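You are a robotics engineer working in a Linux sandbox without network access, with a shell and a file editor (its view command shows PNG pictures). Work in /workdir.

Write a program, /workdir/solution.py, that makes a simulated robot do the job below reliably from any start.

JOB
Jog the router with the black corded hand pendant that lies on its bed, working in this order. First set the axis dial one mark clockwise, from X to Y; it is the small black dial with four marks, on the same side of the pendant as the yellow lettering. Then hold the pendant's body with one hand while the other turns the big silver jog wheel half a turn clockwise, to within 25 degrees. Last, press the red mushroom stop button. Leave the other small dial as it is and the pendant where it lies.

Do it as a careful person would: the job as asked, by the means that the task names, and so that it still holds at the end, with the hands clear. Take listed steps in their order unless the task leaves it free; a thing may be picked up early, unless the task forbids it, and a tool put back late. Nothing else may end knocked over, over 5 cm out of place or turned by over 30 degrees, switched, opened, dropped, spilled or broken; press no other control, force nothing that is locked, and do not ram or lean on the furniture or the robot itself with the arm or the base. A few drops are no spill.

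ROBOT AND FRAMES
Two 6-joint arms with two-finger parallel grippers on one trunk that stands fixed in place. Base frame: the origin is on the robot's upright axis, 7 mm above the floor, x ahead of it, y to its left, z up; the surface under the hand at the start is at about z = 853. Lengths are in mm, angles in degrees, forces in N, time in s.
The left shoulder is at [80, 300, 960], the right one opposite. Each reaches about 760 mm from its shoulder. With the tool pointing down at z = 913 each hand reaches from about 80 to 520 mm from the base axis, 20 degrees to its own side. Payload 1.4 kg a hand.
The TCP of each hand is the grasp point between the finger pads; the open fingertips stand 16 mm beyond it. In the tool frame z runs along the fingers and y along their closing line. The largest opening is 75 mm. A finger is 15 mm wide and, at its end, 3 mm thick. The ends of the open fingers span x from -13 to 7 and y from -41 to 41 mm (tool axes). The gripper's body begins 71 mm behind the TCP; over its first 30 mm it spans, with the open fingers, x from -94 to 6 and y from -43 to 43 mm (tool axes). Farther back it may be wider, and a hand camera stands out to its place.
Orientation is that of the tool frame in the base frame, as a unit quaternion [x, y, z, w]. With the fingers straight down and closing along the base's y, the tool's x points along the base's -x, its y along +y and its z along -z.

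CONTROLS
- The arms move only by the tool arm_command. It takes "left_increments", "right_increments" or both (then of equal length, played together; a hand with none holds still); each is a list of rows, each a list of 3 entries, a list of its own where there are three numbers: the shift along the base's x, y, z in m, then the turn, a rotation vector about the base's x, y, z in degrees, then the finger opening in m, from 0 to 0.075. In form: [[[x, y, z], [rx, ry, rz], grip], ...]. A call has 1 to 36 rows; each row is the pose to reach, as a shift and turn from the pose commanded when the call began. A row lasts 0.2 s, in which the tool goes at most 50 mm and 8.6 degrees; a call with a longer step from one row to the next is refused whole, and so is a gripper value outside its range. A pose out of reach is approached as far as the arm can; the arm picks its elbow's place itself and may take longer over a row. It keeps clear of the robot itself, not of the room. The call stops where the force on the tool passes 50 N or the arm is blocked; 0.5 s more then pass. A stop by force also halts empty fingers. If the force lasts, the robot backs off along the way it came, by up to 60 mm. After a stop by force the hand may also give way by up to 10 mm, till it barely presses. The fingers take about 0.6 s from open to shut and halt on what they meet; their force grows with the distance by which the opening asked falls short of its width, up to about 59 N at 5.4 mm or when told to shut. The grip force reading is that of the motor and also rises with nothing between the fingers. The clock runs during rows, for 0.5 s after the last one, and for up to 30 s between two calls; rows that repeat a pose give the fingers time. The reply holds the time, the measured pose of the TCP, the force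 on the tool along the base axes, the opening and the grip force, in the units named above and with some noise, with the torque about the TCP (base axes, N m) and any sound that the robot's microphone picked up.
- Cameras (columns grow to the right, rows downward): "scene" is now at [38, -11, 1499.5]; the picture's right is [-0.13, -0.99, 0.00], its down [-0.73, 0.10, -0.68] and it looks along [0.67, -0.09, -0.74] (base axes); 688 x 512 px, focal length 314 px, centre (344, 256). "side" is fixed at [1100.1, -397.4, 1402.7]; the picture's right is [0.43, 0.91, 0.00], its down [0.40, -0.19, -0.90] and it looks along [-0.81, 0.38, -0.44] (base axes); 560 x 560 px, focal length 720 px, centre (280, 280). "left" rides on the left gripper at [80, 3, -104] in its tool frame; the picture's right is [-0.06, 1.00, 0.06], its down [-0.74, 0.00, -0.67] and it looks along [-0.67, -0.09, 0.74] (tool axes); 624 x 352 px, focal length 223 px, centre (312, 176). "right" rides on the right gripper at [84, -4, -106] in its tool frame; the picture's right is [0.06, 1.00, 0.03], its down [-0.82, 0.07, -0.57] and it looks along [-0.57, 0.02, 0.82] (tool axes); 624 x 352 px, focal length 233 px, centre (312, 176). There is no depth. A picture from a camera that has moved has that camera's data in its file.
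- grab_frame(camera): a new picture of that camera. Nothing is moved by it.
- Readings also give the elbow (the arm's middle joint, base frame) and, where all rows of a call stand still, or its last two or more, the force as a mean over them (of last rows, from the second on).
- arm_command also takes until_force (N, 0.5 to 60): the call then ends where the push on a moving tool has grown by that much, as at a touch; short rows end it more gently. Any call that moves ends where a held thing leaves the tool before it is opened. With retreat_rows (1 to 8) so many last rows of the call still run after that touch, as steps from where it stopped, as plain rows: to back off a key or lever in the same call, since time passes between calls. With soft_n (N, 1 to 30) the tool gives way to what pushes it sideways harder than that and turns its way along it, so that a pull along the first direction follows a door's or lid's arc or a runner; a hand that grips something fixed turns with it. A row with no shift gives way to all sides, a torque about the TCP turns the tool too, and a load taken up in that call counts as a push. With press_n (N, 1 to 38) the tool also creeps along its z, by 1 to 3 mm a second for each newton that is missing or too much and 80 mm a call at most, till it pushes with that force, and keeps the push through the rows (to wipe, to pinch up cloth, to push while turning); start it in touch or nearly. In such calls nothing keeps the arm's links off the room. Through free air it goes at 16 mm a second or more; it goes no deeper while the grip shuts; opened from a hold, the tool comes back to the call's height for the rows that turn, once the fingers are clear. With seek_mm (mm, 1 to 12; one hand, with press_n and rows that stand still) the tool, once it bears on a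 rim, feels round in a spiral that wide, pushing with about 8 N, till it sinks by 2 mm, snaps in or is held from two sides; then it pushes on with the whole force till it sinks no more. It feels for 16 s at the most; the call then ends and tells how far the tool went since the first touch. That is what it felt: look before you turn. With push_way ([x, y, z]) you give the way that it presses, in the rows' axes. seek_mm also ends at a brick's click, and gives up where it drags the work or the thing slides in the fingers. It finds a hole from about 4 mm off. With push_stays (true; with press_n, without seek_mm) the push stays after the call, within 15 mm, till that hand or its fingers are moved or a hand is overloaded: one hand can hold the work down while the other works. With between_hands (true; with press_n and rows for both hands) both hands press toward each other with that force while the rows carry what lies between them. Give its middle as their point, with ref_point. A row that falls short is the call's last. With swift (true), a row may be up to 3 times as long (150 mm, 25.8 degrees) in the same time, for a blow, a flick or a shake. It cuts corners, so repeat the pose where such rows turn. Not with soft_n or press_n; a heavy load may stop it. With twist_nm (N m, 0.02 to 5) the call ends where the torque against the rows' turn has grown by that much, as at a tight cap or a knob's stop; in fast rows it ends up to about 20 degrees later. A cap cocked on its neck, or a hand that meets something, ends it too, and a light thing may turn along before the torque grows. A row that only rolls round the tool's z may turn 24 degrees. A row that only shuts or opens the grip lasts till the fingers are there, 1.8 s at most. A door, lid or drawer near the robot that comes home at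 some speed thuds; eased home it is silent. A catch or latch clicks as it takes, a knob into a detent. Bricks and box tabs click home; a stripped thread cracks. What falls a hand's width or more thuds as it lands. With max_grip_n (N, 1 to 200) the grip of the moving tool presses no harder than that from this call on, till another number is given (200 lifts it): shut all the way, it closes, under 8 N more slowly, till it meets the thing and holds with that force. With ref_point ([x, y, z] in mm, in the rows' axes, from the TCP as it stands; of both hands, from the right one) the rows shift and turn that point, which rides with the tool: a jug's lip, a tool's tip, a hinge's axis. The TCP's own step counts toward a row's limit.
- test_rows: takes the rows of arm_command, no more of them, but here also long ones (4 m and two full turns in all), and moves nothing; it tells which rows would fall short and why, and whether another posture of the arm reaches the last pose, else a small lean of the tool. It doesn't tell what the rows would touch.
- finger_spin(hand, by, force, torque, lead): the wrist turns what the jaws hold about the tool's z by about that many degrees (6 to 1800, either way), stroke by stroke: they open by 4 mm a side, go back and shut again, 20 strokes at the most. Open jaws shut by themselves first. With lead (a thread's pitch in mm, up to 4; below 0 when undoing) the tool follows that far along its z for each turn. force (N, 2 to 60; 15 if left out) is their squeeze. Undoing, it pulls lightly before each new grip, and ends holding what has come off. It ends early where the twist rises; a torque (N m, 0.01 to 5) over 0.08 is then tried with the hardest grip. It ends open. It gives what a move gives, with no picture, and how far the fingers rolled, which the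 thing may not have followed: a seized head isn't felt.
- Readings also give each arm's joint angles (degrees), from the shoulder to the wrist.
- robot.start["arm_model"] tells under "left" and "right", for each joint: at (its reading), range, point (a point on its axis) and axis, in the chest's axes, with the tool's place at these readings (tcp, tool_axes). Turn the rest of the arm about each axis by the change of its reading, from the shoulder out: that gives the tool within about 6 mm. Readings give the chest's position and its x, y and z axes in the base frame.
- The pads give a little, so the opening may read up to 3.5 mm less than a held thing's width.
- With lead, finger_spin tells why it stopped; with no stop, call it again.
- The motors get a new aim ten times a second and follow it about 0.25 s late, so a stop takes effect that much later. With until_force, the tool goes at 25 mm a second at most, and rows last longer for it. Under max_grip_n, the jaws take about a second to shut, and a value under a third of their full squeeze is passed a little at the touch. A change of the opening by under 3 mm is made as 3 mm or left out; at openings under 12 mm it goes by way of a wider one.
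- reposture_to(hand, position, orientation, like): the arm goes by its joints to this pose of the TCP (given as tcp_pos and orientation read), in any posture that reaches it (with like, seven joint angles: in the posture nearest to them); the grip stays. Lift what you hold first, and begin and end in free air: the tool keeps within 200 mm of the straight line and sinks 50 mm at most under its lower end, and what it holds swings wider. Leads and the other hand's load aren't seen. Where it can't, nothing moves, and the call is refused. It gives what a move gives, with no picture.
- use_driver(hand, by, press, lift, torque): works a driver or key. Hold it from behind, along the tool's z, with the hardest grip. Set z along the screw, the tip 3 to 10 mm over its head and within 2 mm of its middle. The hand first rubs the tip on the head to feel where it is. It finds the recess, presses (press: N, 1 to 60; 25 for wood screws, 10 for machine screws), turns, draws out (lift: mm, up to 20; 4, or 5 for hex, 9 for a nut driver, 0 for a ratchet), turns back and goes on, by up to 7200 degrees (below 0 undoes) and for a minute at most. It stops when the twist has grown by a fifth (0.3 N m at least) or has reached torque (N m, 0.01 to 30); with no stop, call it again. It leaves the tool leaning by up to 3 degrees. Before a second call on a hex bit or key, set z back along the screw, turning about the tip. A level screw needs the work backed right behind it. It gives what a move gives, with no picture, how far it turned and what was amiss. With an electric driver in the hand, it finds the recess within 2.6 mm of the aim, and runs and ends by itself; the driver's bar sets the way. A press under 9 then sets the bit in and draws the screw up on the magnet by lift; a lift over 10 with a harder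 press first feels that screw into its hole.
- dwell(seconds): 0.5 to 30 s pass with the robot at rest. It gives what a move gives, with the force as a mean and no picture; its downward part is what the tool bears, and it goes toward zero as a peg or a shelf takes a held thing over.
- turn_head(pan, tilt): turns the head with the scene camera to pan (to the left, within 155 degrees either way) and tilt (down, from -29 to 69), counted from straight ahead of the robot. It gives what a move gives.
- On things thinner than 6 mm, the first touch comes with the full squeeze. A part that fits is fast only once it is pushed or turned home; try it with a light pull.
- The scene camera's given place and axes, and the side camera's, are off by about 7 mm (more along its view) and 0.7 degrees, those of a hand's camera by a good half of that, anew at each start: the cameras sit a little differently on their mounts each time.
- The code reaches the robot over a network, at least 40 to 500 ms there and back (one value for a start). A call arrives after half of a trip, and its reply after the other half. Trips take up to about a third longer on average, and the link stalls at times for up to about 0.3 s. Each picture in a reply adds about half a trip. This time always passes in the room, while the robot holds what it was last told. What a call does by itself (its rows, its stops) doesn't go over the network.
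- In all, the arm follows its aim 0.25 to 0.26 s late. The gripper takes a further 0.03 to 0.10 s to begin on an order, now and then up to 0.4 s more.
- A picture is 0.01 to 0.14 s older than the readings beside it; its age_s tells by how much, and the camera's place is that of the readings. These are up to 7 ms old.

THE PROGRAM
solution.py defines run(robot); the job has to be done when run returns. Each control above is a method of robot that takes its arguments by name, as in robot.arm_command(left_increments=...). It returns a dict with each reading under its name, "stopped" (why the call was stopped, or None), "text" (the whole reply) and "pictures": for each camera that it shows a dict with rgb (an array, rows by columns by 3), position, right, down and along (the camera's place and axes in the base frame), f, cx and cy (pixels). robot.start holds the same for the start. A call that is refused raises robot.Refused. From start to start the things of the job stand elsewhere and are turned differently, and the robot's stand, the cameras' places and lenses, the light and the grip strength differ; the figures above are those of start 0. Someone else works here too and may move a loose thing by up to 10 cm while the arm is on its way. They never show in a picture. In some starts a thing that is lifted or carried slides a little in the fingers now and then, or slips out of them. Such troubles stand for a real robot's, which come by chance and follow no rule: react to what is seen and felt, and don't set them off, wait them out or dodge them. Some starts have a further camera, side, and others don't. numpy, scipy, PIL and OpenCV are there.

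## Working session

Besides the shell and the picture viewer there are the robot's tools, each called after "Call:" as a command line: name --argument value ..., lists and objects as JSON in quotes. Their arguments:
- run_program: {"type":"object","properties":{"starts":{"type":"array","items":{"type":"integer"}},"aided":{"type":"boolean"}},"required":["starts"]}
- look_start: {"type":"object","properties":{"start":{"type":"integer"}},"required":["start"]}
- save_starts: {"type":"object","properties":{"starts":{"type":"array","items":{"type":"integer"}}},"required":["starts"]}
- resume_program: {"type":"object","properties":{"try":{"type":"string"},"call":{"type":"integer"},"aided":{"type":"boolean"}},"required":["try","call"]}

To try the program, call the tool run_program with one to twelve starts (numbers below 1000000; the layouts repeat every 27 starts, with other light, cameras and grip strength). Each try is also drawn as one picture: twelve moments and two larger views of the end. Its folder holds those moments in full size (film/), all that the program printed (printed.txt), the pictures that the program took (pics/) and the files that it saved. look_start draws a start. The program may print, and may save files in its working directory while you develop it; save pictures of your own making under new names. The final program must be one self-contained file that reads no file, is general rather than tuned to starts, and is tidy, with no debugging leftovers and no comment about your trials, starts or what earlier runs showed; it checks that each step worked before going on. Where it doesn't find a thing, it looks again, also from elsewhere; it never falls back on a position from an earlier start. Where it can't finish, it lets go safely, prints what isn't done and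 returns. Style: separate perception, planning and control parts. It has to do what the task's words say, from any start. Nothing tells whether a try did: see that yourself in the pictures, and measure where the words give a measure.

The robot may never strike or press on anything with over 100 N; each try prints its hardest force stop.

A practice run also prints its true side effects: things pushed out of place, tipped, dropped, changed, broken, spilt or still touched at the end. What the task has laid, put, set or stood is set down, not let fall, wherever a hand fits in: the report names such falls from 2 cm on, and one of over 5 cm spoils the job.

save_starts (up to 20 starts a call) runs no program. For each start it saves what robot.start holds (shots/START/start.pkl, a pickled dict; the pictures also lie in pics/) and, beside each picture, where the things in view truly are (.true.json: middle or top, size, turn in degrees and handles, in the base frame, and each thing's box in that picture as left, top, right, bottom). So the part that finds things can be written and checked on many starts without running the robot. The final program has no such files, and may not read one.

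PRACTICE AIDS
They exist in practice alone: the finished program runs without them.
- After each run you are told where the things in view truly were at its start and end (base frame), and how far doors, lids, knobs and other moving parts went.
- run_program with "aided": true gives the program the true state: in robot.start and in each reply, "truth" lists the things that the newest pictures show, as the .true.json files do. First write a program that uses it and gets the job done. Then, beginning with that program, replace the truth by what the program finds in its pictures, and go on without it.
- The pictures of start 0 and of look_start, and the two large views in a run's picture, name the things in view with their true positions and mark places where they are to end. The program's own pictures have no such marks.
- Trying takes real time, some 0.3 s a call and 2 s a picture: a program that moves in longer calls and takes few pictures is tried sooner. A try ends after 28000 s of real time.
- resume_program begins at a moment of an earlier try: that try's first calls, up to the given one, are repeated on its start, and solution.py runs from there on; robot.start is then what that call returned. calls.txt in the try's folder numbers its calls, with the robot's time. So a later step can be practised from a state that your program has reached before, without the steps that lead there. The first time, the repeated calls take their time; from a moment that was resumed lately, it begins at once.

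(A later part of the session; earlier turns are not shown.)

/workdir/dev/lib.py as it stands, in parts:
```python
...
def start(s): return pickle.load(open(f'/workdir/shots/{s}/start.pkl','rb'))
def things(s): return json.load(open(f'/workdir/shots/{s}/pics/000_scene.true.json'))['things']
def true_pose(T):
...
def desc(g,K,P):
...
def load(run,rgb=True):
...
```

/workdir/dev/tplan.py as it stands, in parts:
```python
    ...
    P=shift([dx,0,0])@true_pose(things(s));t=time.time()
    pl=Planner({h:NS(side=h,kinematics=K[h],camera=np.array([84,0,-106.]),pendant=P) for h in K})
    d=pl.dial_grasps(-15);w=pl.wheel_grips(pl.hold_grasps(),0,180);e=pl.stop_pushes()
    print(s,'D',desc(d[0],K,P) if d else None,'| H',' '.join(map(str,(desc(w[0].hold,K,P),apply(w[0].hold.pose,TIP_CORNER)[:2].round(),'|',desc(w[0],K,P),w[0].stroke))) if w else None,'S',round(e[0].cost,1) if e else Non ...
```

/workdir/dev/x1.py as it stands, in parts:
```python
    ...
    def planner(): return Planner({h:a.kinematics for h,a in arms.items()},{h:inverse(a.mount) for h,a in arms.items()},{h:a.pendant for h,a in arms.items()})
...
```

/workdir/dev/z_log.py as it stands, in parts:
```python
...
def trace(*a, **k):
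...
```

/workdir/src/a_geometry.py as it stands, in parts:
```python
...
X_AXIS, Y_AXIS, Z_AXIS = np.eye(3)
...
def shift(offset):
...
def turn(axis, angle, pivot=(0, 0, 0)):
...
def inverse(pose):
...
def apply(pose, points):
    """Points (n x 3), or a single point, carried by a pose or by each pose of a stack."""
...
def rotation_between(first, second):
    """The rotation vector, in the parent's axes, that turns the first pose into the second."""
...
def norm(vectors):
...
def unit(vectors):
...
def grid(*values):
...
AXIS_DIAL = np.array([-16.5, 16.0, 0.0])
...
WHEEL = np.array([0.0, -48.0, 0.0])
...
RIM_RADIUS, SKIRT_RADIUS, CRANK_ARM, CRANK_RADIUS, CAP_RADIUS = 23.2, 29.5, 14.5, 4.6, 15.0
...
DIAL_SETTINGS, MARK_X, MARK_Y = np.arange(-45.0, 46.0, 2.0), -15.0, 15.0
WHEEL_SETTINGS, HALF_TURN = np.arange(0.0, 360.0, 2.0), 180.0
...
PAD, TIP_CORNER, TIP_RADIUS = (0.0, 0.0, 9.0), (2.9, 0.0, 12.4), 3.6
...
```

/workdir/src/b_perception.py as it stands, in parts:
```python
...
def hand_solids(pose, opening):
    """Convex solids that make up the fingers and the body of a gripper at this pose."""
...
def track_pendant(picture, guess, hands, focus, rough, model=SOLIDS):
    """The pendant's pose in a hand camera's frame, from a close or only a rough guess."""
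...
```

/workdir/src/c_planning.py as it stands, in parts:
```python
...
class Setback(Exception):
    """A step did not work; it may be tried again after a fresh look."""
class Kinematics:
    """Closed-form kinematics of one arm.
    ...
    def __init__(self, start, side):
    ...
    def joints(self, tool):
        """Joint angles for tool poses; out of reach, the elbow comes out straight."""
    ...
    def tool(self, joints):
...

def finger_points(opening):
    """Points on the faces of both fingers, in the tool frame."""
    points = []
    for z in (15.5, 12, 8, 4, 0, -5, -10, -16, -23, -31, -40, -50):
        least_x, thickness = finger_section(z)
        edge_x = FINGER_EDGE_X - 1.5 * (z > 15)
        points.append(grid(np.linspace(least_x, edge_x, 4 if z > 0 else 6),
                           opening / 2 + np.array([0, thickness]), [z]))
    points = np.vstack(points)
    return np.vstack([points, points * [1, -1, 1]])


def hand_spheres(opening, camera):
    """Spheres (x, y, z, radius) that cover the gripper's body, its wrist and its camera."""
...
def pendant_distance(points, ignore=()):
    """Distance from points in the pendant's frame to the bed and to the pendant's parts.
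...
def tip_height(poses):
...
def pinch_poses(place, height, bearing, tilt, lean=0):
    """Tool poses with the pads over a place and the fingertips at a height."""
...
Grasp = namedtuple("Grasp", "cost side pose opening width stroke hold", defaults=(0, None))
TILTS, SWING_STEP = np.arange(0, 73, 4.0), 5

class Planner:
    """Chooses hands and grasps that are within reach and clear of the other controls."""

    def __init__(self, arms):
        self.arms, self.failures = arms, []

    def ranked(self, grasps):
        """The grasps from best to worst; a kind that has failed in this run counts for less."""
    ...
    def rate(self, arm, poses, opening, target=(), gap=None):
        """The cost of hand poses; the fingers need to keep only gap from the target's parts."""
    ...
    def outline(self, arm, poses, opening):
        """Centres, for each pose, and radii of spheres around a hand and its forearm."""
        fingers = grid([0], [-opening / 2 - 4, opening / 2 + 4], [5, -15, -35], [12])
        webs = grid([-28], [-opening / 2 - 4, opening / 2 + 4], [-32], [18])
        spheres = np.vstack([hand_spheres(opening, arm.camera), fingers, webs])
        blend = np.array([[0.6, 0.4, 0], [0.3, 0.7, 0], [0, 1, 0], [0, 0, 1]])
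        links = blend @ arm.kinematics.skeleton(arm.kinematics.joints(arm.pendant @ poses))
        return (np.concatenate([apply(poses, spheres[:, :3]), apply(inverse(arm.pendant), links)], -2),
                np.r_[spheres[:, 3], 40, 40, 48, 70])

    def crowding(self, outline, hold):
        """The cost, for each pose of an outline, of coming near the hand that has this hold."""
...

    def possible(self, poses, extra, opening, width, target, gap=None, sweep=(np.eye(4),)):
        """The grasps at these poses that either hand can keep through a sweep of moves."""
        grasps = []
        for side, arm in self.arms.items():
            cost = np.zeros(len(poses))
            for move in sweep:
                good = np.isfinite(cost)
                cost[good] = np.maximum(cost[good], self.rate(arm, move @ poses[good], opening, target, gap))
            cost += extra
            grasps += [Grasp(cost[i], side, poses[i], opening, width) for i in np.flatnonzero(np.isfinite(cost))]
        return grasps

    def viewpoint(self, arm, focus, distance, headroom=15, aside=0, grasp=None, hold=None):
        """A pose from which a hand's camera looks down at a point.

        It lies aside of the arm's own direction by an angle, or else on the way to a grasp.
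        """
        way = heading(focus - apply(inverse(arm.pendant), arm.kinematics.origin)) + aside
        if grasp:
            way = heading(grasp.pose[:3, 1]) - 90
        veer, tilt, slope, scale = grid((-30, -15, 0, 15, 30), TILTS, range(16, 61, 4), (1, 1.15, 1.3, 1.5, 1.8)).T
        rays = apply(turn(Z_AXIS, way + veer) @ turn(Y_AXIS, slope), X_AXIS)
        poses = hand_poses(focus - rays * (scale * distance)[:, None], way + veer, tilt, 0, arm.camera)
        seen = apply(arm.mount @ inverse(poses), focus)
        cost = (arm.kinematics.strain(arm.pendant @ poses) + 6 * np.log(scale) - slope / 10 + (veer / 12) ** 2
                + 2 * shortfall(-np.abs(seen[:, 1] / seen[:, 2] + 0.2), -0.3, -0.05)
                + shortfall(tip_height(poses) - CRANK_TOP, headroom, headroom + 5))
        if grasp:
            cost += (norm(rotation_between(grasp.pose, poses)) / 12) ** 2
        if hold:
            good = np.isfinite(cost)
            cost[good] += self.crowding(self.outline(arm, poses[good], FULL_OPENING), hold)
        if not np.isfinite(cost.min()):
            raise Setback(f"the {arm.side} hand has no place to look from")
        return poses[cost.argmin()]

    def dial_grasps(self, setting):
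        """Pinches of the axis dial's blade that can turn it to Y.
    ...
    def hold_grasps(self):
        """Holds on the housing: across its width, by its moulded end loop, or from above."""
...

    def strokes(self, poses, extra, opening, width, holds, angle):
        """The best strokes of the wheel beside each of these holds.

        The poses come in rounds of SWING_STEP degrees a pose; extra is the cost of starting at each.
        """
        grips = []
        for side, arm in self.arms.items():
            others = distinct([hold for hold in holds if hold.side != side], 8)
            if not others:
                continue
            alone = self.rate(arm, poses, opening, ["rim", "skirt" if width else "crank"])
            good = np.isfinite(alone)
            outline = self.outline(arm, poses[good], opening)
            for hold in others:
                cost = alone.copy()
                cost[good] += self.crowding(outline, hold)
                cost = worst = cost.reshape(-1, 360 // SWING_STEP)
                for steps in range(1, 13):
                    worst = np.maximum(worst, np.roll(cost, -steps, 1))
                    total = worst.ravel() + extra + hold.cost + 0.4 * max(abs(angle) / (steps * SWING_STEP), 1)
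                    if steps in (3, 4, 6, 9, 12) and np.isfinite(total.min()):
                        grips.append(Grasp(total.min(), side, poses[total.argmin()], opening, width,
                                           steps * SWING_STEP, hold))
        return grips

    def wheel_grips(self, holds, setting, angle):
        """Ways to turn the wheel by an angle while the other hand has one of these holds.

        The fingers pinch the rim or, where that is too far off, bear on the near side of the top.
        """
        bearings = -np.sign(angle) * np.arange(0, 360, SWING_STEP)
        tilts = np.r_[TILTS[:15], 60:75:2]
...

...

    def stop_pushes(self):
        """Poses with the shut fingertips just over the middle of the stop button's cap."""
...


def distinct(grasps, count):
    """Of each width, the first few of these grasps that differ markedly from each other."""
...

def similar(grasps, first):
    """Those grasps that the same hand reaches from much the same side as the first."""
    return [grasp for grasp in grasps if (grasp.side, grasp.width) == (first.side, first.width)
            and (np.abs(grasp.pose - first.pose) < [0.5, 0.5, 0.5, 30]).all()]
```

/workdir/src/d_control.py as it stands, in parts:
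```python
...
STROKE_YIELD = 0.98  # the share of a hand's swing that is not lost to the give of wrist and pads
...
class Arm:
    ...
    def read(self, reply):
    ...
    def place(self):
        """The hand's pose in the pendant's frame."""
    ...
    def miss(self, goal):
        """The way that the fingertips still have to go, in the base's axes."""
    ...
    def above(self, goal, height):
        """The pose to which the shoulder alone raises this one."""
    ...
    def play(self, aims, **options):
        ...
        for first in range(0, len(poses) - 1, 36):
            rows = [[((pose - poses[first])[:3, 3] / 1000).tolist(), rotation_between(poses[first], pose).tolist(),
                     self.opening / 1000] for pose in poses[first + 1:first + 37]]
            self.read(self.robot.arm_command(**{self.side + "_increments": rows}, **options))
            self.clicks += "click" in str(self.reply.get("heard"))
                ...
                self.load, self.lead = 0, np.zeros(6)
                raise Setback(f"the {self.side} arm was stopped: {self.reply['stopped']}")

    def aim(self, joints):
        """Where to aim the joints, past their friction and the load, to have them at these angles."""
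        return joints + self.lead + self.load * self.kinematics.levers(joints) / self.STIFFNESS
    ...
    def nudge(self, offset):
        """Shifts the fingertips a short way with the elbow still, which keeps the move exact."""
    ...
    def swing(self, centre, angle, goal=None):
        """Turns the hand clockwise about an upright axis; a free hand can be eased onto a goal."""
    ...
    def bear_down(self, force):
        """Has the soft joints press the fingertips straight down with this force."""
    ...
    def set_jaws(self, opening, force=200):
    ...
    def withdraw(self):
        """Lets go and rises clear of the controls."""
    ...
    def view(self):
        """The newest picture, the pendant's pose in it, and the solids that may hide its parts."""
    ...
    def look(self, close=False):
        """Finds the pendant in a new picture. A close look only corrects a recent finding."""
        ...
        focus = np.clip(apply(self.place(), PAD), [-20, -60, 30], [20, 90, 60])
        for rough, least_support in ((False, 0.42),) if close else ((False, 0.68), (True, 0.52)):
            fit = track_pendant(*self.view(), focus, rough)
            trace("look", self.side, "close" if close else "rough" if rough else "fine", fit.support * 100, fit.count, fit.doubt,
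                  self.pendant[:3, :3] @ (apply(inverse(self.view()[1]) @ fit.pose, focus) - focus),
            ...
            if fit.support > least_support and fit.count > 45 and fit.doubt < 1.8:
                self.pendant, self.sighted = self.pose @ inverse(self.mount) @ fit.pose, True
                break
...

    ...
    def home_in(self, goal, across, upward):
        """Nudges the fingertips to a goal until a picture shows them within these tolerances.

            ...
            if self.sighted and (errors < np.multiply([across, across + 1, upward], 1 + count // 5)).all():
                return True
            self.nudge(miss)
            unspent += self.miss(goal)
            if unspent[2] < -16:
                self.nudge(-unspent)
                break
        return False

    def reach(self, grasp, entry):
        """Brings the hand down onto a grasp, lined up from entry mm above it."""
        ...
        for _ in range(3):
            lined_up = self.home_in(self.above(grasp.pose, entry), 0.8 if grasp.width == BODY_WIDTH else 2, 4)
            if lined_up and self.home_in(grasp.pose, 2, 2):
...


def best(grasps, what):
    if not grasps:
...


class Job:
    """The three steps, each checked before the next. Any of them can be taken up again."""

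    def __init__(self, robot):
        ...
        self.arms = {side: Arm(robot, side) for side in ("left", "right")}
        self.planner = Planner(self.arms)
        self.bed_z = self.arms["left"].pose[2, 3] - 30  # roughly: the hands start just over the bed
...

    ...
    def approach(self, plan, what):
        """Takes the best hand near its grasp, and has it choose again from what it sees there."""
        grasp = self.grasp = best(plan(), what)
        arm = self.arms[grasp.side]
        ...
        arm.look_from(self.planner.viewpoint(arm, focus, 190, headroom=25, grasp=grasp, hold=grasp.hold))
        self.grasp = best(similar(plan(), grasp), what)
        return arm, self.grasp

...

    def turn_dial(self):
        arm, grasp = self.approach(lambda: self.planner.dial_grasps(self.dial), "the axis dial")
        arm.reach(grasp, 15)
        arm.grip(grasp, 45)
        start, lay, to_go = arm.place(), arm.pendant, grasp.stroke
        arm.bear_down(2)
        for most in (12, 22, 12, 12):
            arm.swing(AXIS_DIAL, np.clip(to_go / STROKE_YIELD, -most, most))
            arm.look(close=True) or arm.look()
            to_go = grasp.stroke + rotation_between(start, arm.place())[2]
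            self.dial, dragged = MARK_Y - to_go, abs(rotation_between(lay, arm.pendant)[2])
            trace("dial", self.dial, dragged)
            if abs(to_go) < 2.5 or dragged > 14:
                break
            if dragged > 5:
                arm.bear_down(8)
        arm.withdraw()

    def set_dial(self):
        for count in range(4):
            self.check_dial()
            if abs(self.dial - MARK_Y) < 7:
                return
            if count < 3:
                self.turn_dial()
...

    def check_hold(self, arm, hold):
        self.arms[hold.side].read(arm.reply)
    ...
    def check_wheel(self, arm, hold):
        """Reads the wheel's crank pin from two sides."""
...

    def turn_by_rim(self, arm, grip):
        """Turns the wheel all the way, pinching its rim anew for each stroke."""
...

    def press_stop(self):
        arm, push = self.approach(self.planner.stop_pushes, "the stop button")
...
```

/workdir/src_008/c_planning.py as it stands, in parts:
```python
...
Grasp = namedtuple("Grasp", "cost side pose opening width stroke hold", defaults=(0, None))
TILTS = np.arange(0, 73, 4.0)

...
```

```bash
cd /workdir/dev; cat > t10.py <<'E'
from lib import *
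from types import SimpleNamespace as NS
for run in('008_start24','008_start1','009_start1','008_start22'):
    for n,k,r in load(run,False):
        if n=='trace' and 'grasp' in k and ' 46.4 ' in r:
            g=k['grasp'];d=unit(g[:3,2]*[1,1,0]);print(run,'corner beyond centre',((apply(g,TIP_CORNER)-WHEEL)@d).round(1),tip_height(g).round(1));break
st=start(0);K={h:Kinematics(st,h) for h in('left','right')};P=true_pose(things(24));A={h:NS(side=h,kinematics=K[h],camera=np.array([84,0,-106.]),pendant=P) for h in K};pl=Planner(A)
H=distinct([h for h in pl.hold_grasps() if h.side=='left'],1);print([desc(h,K,P) for h in H]);sp=hand_spheres(62,A['right'].camera)
for h,t in((51.5,66),(51.5,68),(54.5,68),(54.5,70)):
    b=np.array([-10,-15,-20,-30,-35,-40,-50.]);p=pinch_poses(WHEEL,h,b,t)
    print(h,t,'elbow',K['right'].joints(P@p)[:,2],'cam',(pendant_distance(apply(p,sp[:,:3]))-sp[:,3]).min(-1),'fing',pendant_distance(apply(p,finger_points(62)),['rim','skirt']).min(-1))
for x in H: print(pl.crowding(pl.outline(A['right'],p,62),x))
E
python3 t10.py; python3 show.py 009_start1 'home|SETB|look.*close' 40 400 | grep -B9 SETB | cut -c1-70 | paste - -
```

```text
008_start24 corner beyond centre -2.1 51.0
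008_start1 corner beyond centre -2.1 51.0
009_start1 corner beyond centre 1.9 51.5
008_start22 corner beyond centre 1.8 51.0
['l w72 c0.6 t48 b-90 l0 e52', 'l w43 c5.4 t40 b-90 l0 e49', 'l w9 c8.4 t41 b-10 l-20 e48', 'l w0 c20.9 t48 b-60 l0 e48']
51.5 66 elbow [ 0.   0.   0.  12.9 12.6  8.5  0. ] cam [10.9 10.9 10.9 10.9 10.9 10.9 10.9] fing [ 9.7  7.1  5.8  7.   8.1 10.   5.5]
51.5 68 elbow [ 0.   6.4 16.2 21.9 21.7 19.6  0. ] cam [5.6 5.6 5.6 5.6 5.6 5.6 5.6] fing [9.2 6.3 4.8 6.1 6.6 8.8 4.5]
54.5 68 elbow [ 0.   3.5 15.3 21.2 21.  18.9  0. ] cam [8.6 8.6 8.6 8.6 8.6 8.6 8.6] fing [10.7  8.4  7.3  8.2  9.6 11.   7.1]
54.5 70 elbow [ 1.6 17.5 23.1 27.4 27.3 25.6 15.6] cam [3.4 3.4 3.4 3.4 3.4 3.4 3.4] fing [10.1  7.5  6.2  7.2  8.1  9.9  6. ]
[0.1 0.2 0.3 3.8 inf inf inf]
[0.  0.  0.  0.3 1.8 inf inf]
[0.  0.  0.  0.3 2.2 inf inf]
[0.  0.  0.  0.1 0.8 3.4 inf]
50   home left [-4.2 5.9 0.1] -1.0 [0.0 0.0 0.0]	52   look left close 47.6 95 0.4 [1.1 3.1 0.1] [-0.0 0.2 -0.0]
52   home left [-0.9 3.8 0.7] 1.0 [-2.0 0.7 0.6]	54   look left close 48.4 97 0.4 [-0.1 -0.4 0.0] [-0.1 0.1 -0.2]
54   home left [-1.0 0.3 0.9] -0.7 [-3.0 1.4 1.5]	54   home left [-3.1 0.7 -20.6] -3.7 [0.0 0.0 0.0]
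57   look left close 46.9 95 0.4 [-0.4 -2.2 -0.2] [0.0 0.0 -0.2]	57   home left [-0.3 -0.7 1.1] -0.5 [0.0 0.0 0.0]
57   home left [-2.3 -0.1 -20.4] -3.5 [0.0 0.0 0.0]	59   SETBACK the left hand does not get to its place
--	88   home left [1.5 -0.8 -0.1] 1.0 [4.8 0.0 7.9]
90   look left close 49.1 102 0.4 [0.2 0.4 -1.2] [-0.2 0.0 -0.0]	90   home left [-0.4 -0.7 -0.7] -0.8 [4.1 -1.0 8.3]
90   home left [-2.6 -0.2 -22.3] -3.8 [0.0 0.0 0.0]	93   look left close 50.1 97 0.4 [-0.9 -2.0 1.4] [-0.2 0.1 -0.2]
93   home left [-5.0 0.7 -0.2] -4.1 [0.0 0.0 0.0]	95   look left close 52.5 103 0.4 [0.2 0.7 -0.3] [0.1 -0.1 -0.1]
95   home left [0.8 -1.1 0.8] 0.3 [0.6 -1.7 1.1]	95   home left [-1.2 -0.5 -20.7] -2.7 [0.0 0.0 0.0]
97   SETBACK the left hand does not get to its place	--
178   look right close 47.8 126 0.4 [0.3 0.3 0.2] [-0.1 -0.2 0.2]	178   home right [-0.1 -0.6 -2.8] -0.4 [-0.3 -0.9 -3.0]
180   look right close 43.3 115 0.5 [1.1 1.0 0.3] [-0.1 0.2 0.9]	180   home right [2.0 0.8 4.0] -0.7 [0.6 -1.1 0.7]
182   look right close 38.1 107 0.5 [-0.3 -0.5 0.2] [0.1 0.2 -0.7]	182   home right [-0.7 0.5 0.2] 0.8 [-0.1 -0.6 1.0]
184   look right close 39.9 111 0.4 [-0.9 0.7 0.9] [0.1 0.1 -0.6]	184   home right [0.1 -0.6 0.1] -0.5 [0.0 -1.2 1.0]
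186   look right close 39.2 107 0.5 [-0.5 -0.3 1.0] [-0.0 -0.0 -0.6]	186   SETBACK the right camera has lost sight of the pendant
```

```bash
cd /workdir; python3 - <<'E'
def swap(a,b,new):
    global s
    s=s[:s.index(a)]+new+s[s.index(b):]
def rep(a,b):
    global s
    assert a in s,a
    s=s.replace(a,b)
p='src/c_planning.py';s=open(p).read()
swap("    def strokes(","    def stop_pushes(",'''    def wheel_grips(self, holds, angle):
        """Pinches of the wheel's rim that turn it toward an angle beside one of these holds."""
        step, width = 5, 2 * RIM_RADIUS
        bearings = -np.sign(angle) * np.arange(0, 360, step)
        rise, beyond, tilt, bearing = grid((0, 2.5), (2.5, 0), np.r_[TILTS[:15], 60:73:2], bearings).T
        poses = pinch_poses(WHEEL + apply(turn(Z_AXIS, bearing), X_AXIS) * beyond[:, None], 51.5 + rise, bearing, tilt)
        grips = []
        for side, arm in self.arms.items():
            others = distinct([hold for hold in holds if hold.side != side], 8)
            if not others:
                continue
            alone = self.rate(arm, poses, width + 22, ["rim", "skirt"]) + (rise - beyond) / 1.5
            good = np.isfinite(alone)
            outline = self.outline(arm, poses[good], width + 22)
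            for hold in others:
                cost = alone.copy()
                cost[good] += self.crowding(outline, hold)
                cost = worst = cost.reshape(-1, len(bearings))
                for steps in range(1, 13):
                    worst = np.maximum(worst, np.roll(cost, -steps, 1))
                    if steps in (3, 4, 6, 9, 12) and np.isfinite(worst.min()):
                        total = hold.cost + worst.min() + 0.4 * max(abs(angle) / (steps * step), 1)
                        grips.append(Grasp(total, side, poses[worst.argmin()], width + 22, width,
                                           np.sign(angle) * steps * step, hold))
        return self.ranked(grips)

''')
rep("TILTS, SWING_STEP = np.arange(0, 73, 4.0), 5","TILTS = np.arange(0, 73, 4.0)")
rep('''    def __init__(self, arms):
        self.arms, self.failures = arms, []
''','''    def __init__(self, robot, arms):
        self.robot, self.arms, self.failures = robot, arms, []
''')
rep('''        blend = np.array([[0.6, 0.4, 0], [0.3, 0.7, 0], [0, 1, 0], [0, 0, 1]])''','''        blend = np.vstack([np.linspace([1, 0, 0], [0, 1, 0], 5), [0, 0, 1]])''')
rep("np.r_[spheres[:, 3], 40, 40, 48, 70]","np.r_[spheres[:, 3], 62, 62, 62, 62, 55, 66]")
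rep('''    def possible(''','''    def allowed(self, arm, poses, hold):
        """Whether the robot's own guard lets a hand pass through these poses, with some room to spare."""
        if hold is None:
            return True
        holder = self.arms[hold.side]
        stations = np.vstack([arm.joints, arm.kinematics.joints(arm.pendant @ poses)])
        way = np.vstack([np.linspace(*leg, 5)[1:] for leg in zip(stations[[0, *range(len(poses))]], stations)])
        nearer = shift(8 * unit(arm.kinematics.origin - holder.kinematics.origin)) @ holder.pendant @ hold.pose
        shares = np.minimum(np.arange(1, len(way) + 1) / 4, 1)
        held = holder.joints + np.outer(shares, holder.kinematics.joints(nearer) - holder.joints)
        rows = {mover.side + "_increments": make_rows(mover.pose, mover.kinematics.tool(joints), mover.opening)
                for mover, joints in ((arm, way), (holder, held))}
        return "other arm" not in self.robot.test_rows(**rows)["text"]

    def choose(self, grasps, what):
        """The first of these grasps that the robot allows through the whole of its stroke."""
        for grasp in grasps[:120]:
            sweep = turn(Z_AXIS, np.linspace(0, -grasp.stroke, 3), WHEEL) @ grasp.pose
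            if self.allowed(self.arms[grasp.side], np.vstack([shift(40 * Z_AXIS) @ sweep[::-1], sweep]), grasp.hold):
                trace("CHOOSE", what, grasp.cost, grasps[0].cost)
                return grasp
        raise Setback(f"no hand can reach {what}")

    def possible(''')
rep('''        if not np.isfinite(cost.min()):
            raise Setback(f"the {arm.side} hand has no place to look from")
        return poses[cost.argmin()]
''','''        for index in np.argsort(cost)[np.arange(25) ** 2]:
            if np.isfinite(cost[index]) and self.allowed(arm, poses[[index]], hold):
                return poses[index]
        raise Setback(f"the {arm.side} hand has no place to look from")
''')
rep('''def finger_points(opening):''','''def make_rows(start, poses, opening):
    """The rows of a command that takes a hand from a start through poses."""
    return [[((pose - start)[:3, 3] / 1000).tolist(), rotation_between(start, pose).tolist(), opening / 1000]
            for pose in poses]


def finger_points(opening):''')
open(p,'w').write(s)

p='src/d_control.py';s=open(p).read()
rep('''            rows = [[((pose - poses[first])[:3, 3] / 1000).tolist(), rotation_between(poses[first], pose).tolist(),
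                     self.opening / 1000] for pose in poses[first + 1:first + 37]]
''','''            rows = make_rows(poses[first], poses[first + 1:first + 37], self.opening)
''')
rep('''                raise Setback(f"the {self.side} arm was stopped: {self.reply['stopped']}")
''','''                raise Setback(f"the {self.side} arm was stopped: {self.reply['stopped']}")
            if "would meet" in self.reply["text"]:
                raise Setback(f"the {self.side} arm comes too near the rest of the robot")
''')
rep("self.home_in(self.above(grasp.pose, entry), 0.8","self.home_in(shift(entry * Z_AXIS) @ grasp.pose, 0.8")
rep('''        for rough, least_support in ((False, 0.42),) if close else ((False, 0.68), (True, 0.52)):
            fit = track_pendant(*self.view(), focus, rough)
''','''        for rough, least_support in ((False, 0.3),) if close else ((False, 0.62), (True, 0.36)):
            fit = track_pendant(*self.view(), focus, rough)
            pendant = self.pose @ inverse(self.mount) @ fit.pose
            least_support += 0.02 * min(norm(apply(pendant - self.pendant, focus)), 8)
''')
rep("self.pendant, self.sighted = self.pose @ inverse(self.mount) @ fit.pose, True","self.pendant, self.sighted = pendant, True")
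rep('''                return True
            self.nudge(miss)
            unspent += self.miss(goal)
            if unspent[2] < -16:
                self.nudge(-unspent)
                break
''','''                return True
            if norm(miss) > 70:
                break
            self.nudge(miss)
            unspent += self.miss(goal)
            if unspent[2] < -16 or norm(unspent) > 30:
                self.nudge(-unspent)
                break
''')
rep("Planner(self.arms)","Planner(robot, self.arms)")
swap("def best(","class Job","")
rep("self.grasp = best(plan(), what)","self.grasp = self.planner.choose(plan(), what)")
rep("self.grasp = best(similar(plan(), grasp), what)","self.grasp = self.planner.choose(similar(plan(), grasp), what)")
swap("    def turn_dial(","    def set_dial(",'''    def turn_dial(self):
        """Turns the axis dial in small steps until it clicks in at Y."""
        arm, grasp = self.approach(lambda: self.planner.dial_grasps(self.dial), "the axis dial")
        arm.reach(grasp, 15)
        arm.grip(grasp, 40)
        start, lay, way = arm.place(), arm.pendant, np.sign(grasp.stroke)
        arm.bear_down(2)
        for step in [min(abs(grasp.stroke), 10)] + [4.5] * 12:
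            clicks = arm.clicks
            arm.swing(AXIS_DIAL, way * step)
            arm.look(close=True) or arm.look()
            self.dial = MARK_Y - grasp.stroke - rotation_between(start, arm.place())[2]
            to_go, dragged = way * (MARK_Y - self.dial), abs(rotation_between(lay, arm.pendant)[2])
            trace("dial", self.dial, dragged, arm.width)
            if arm.clicks > clicks and to_go < 18:
                self.dial = MARK_Y
                break
            if to_go < -12 or dragged > 12:
                break
            if dragged > 4:
                arm.bear_down(8)
        arm.withdraw()

''')
swap("    def wheel_grips(","    def check_hold(",'''    def wheel_to_go(self):
        return HALF_TURN if self.wheel_goal is None else self.wheel_goal - self.wheel

    def holds(self):
        """Holds on the housing, from best to worst, that leave the other hand room at the wheel."""
        grips = self.planner.wheel_grips(self.planner.hold_grasps(), HALF_TURN)
        return (grip.hold for grip in self.planner.permitted(grips))

    def take_hold(self):
        arm, hold = self.approach(self.holds, "the housing while the other turns the wheel")
        arm.reach(hold, 22 if hold.width else 8)
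        if hold.width:
            arm.grip(hold, 25)
        arm.bear_down(1 if hold.width else 5)
        arm.look(close=True)
        return hold._replace(pose=arm.place())

''')
swap("    def turn_by_rim(","    def press_stop(",'''    def stroke_wheel(self, arm, grip):
        """Turns the wheel to its goal, pinching its rim anew for each stroke."""
        raised = shift(3 * Z_AXIS) @ grip.pose
        for _ in range(16):
            arm.grip(grip, 15)
            self.check_hold(arm, grip.hold)
            angle = arm.swing(WHEEL, min(self.wheel_to_go() / STROKE_YIELD, grip.stroke, key=abs))
            self.wheel += STROKE_YIELD * angle
            arm.set_jaws(grip.opening)
            if abs(self.wheel_to_go()) < 6 or not arm.home_in(turn(Z_AXIS, -angle, WHEEL) @ raised, 5, 4):
                return
            arm.swing(WHEEL, -angle, raised)
            if not arm.home_in(grip.pose, 2, 2.5):
                return

    def turn_wheel(self):
        hold = self.take_hold()
        arm = self.arms["left" if hold.side == "right" else "right"]
        arm.obstacles = hand_solids(hold.pose, hold.width)
        for _ in range(6):
            self.check_wheel(arm, hold)
            if self.wheel_goal is None:
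                self.wheel_goal = self.wheel + HALF_TURN
            if abs(self.wheel_to_go()) < 11:
                return
            _, grip = self.approach(lambda: self.planner.permitted(self.planner.wheel_grips([hold], self.wheel_to_go())), "the wheel")
            arm.reach(grip, 15)
            self.stroke_wheel(arm, grip)
            arm.withdraw()
        raise Setback("the wheel does not follow the hand")

''')
rep("self.grasp = self.planner.choose(plan(), what)","self.grasp = best(plan(), what)")
rep("self.grasp = self.planner.choose(similar(plan(), grasp), what)","self.grasp = best(similar(plan(), grasp), what)")
open(p,'w').write(s)

p='src/c_planning.py';s=open(p).read()
swap("    def choose(","    def possible(",'''    def permitted(self, grips):
        """Those grips on the wheel that the robot allows through their whole stroke, one by one."""
        for grip in grips:
            sweep = turn(Z_AXIS, np.linspace(0, -grip.stroke, 3), WHEEL) @ grip.pose
            if self.allowed(self.arms[grip.side], np.vstack([shift(40 * Z_AXIS) @ sweep[::-1], sweep]), grip.hold):
                trace("CHOOSE", grip.cost, grips[0].cost, grip.hold.width, grip.stroke)
                yield grip

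''')
s=s[:s.index("def similar(")]+'''def similar(grasps, first):
    """Those grasps that the same hand reaches from much the same side as the first."""
    return (grasp for grasp in grasps if (grasp.side, grasp.width) == (first.side, first.width)
            and (np.abs(grasp.pose - first.pose) < [0.5, 0.5, 0.5, 30]).all())


def best(grasps, what):
    grasp = next(iter(grasps), None)
    if grasp is None:
        raise Setback(f"no hand can reach {what}")
    return grasp
'''
open(p,'w').write(s)
E
sed -i 's/Planner({/Planner(None,{/; s/pl.hold_grasps(),0,180/pl.hold_grasps(),180/' dev/tplan.py; python3 dev/build.py dev; cd dev; python3 tplan.py 0 1 8 10 24; python3 tplan.py 6 24
```

```text
dev 1314 lines
1 D l w19 c4.0 t64 b0 l0 e37 | H l w72 c1.4 t52 b-90 l0 e42 [ 0. 67.] | r w46 c10.5 t66 b10 l0 e23 20 S 3.7 0.4
8 D l w7 c0.4 t36 b-75 l0 e50 | H r w72 c0.5 t44 b-90 l0 e50 [ 0. 60.] | l w46 c6.2 t44 b-135 l0 e51 20 S 1.7 1.4
10 D r w7 c0.1 t20 b105 l0 e58 | H r w9 c11.2 t52 b170 l0 e30 [ -0. 106.] | l w46 c11.2 t48 b50 l0 e66 60 S 2.0 1.8
24 D l w7 c4.6 t58 b-81 l18 e41 | H l w72 c0.6 t48 b-90 l0 e52 [ 0. 67.] | r w46 c20.6 t70 b-15 l0 e14 15 S 4.1 0.3
24 D l w7 c5.1 t58 b-81 l18 e38 | H l w43 c5.4 t44 b-90 l0 e55 [ 0. 98.] | r w46 c25.0 t70 b-20 l0 e16 20 S 4.2 0.3
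```

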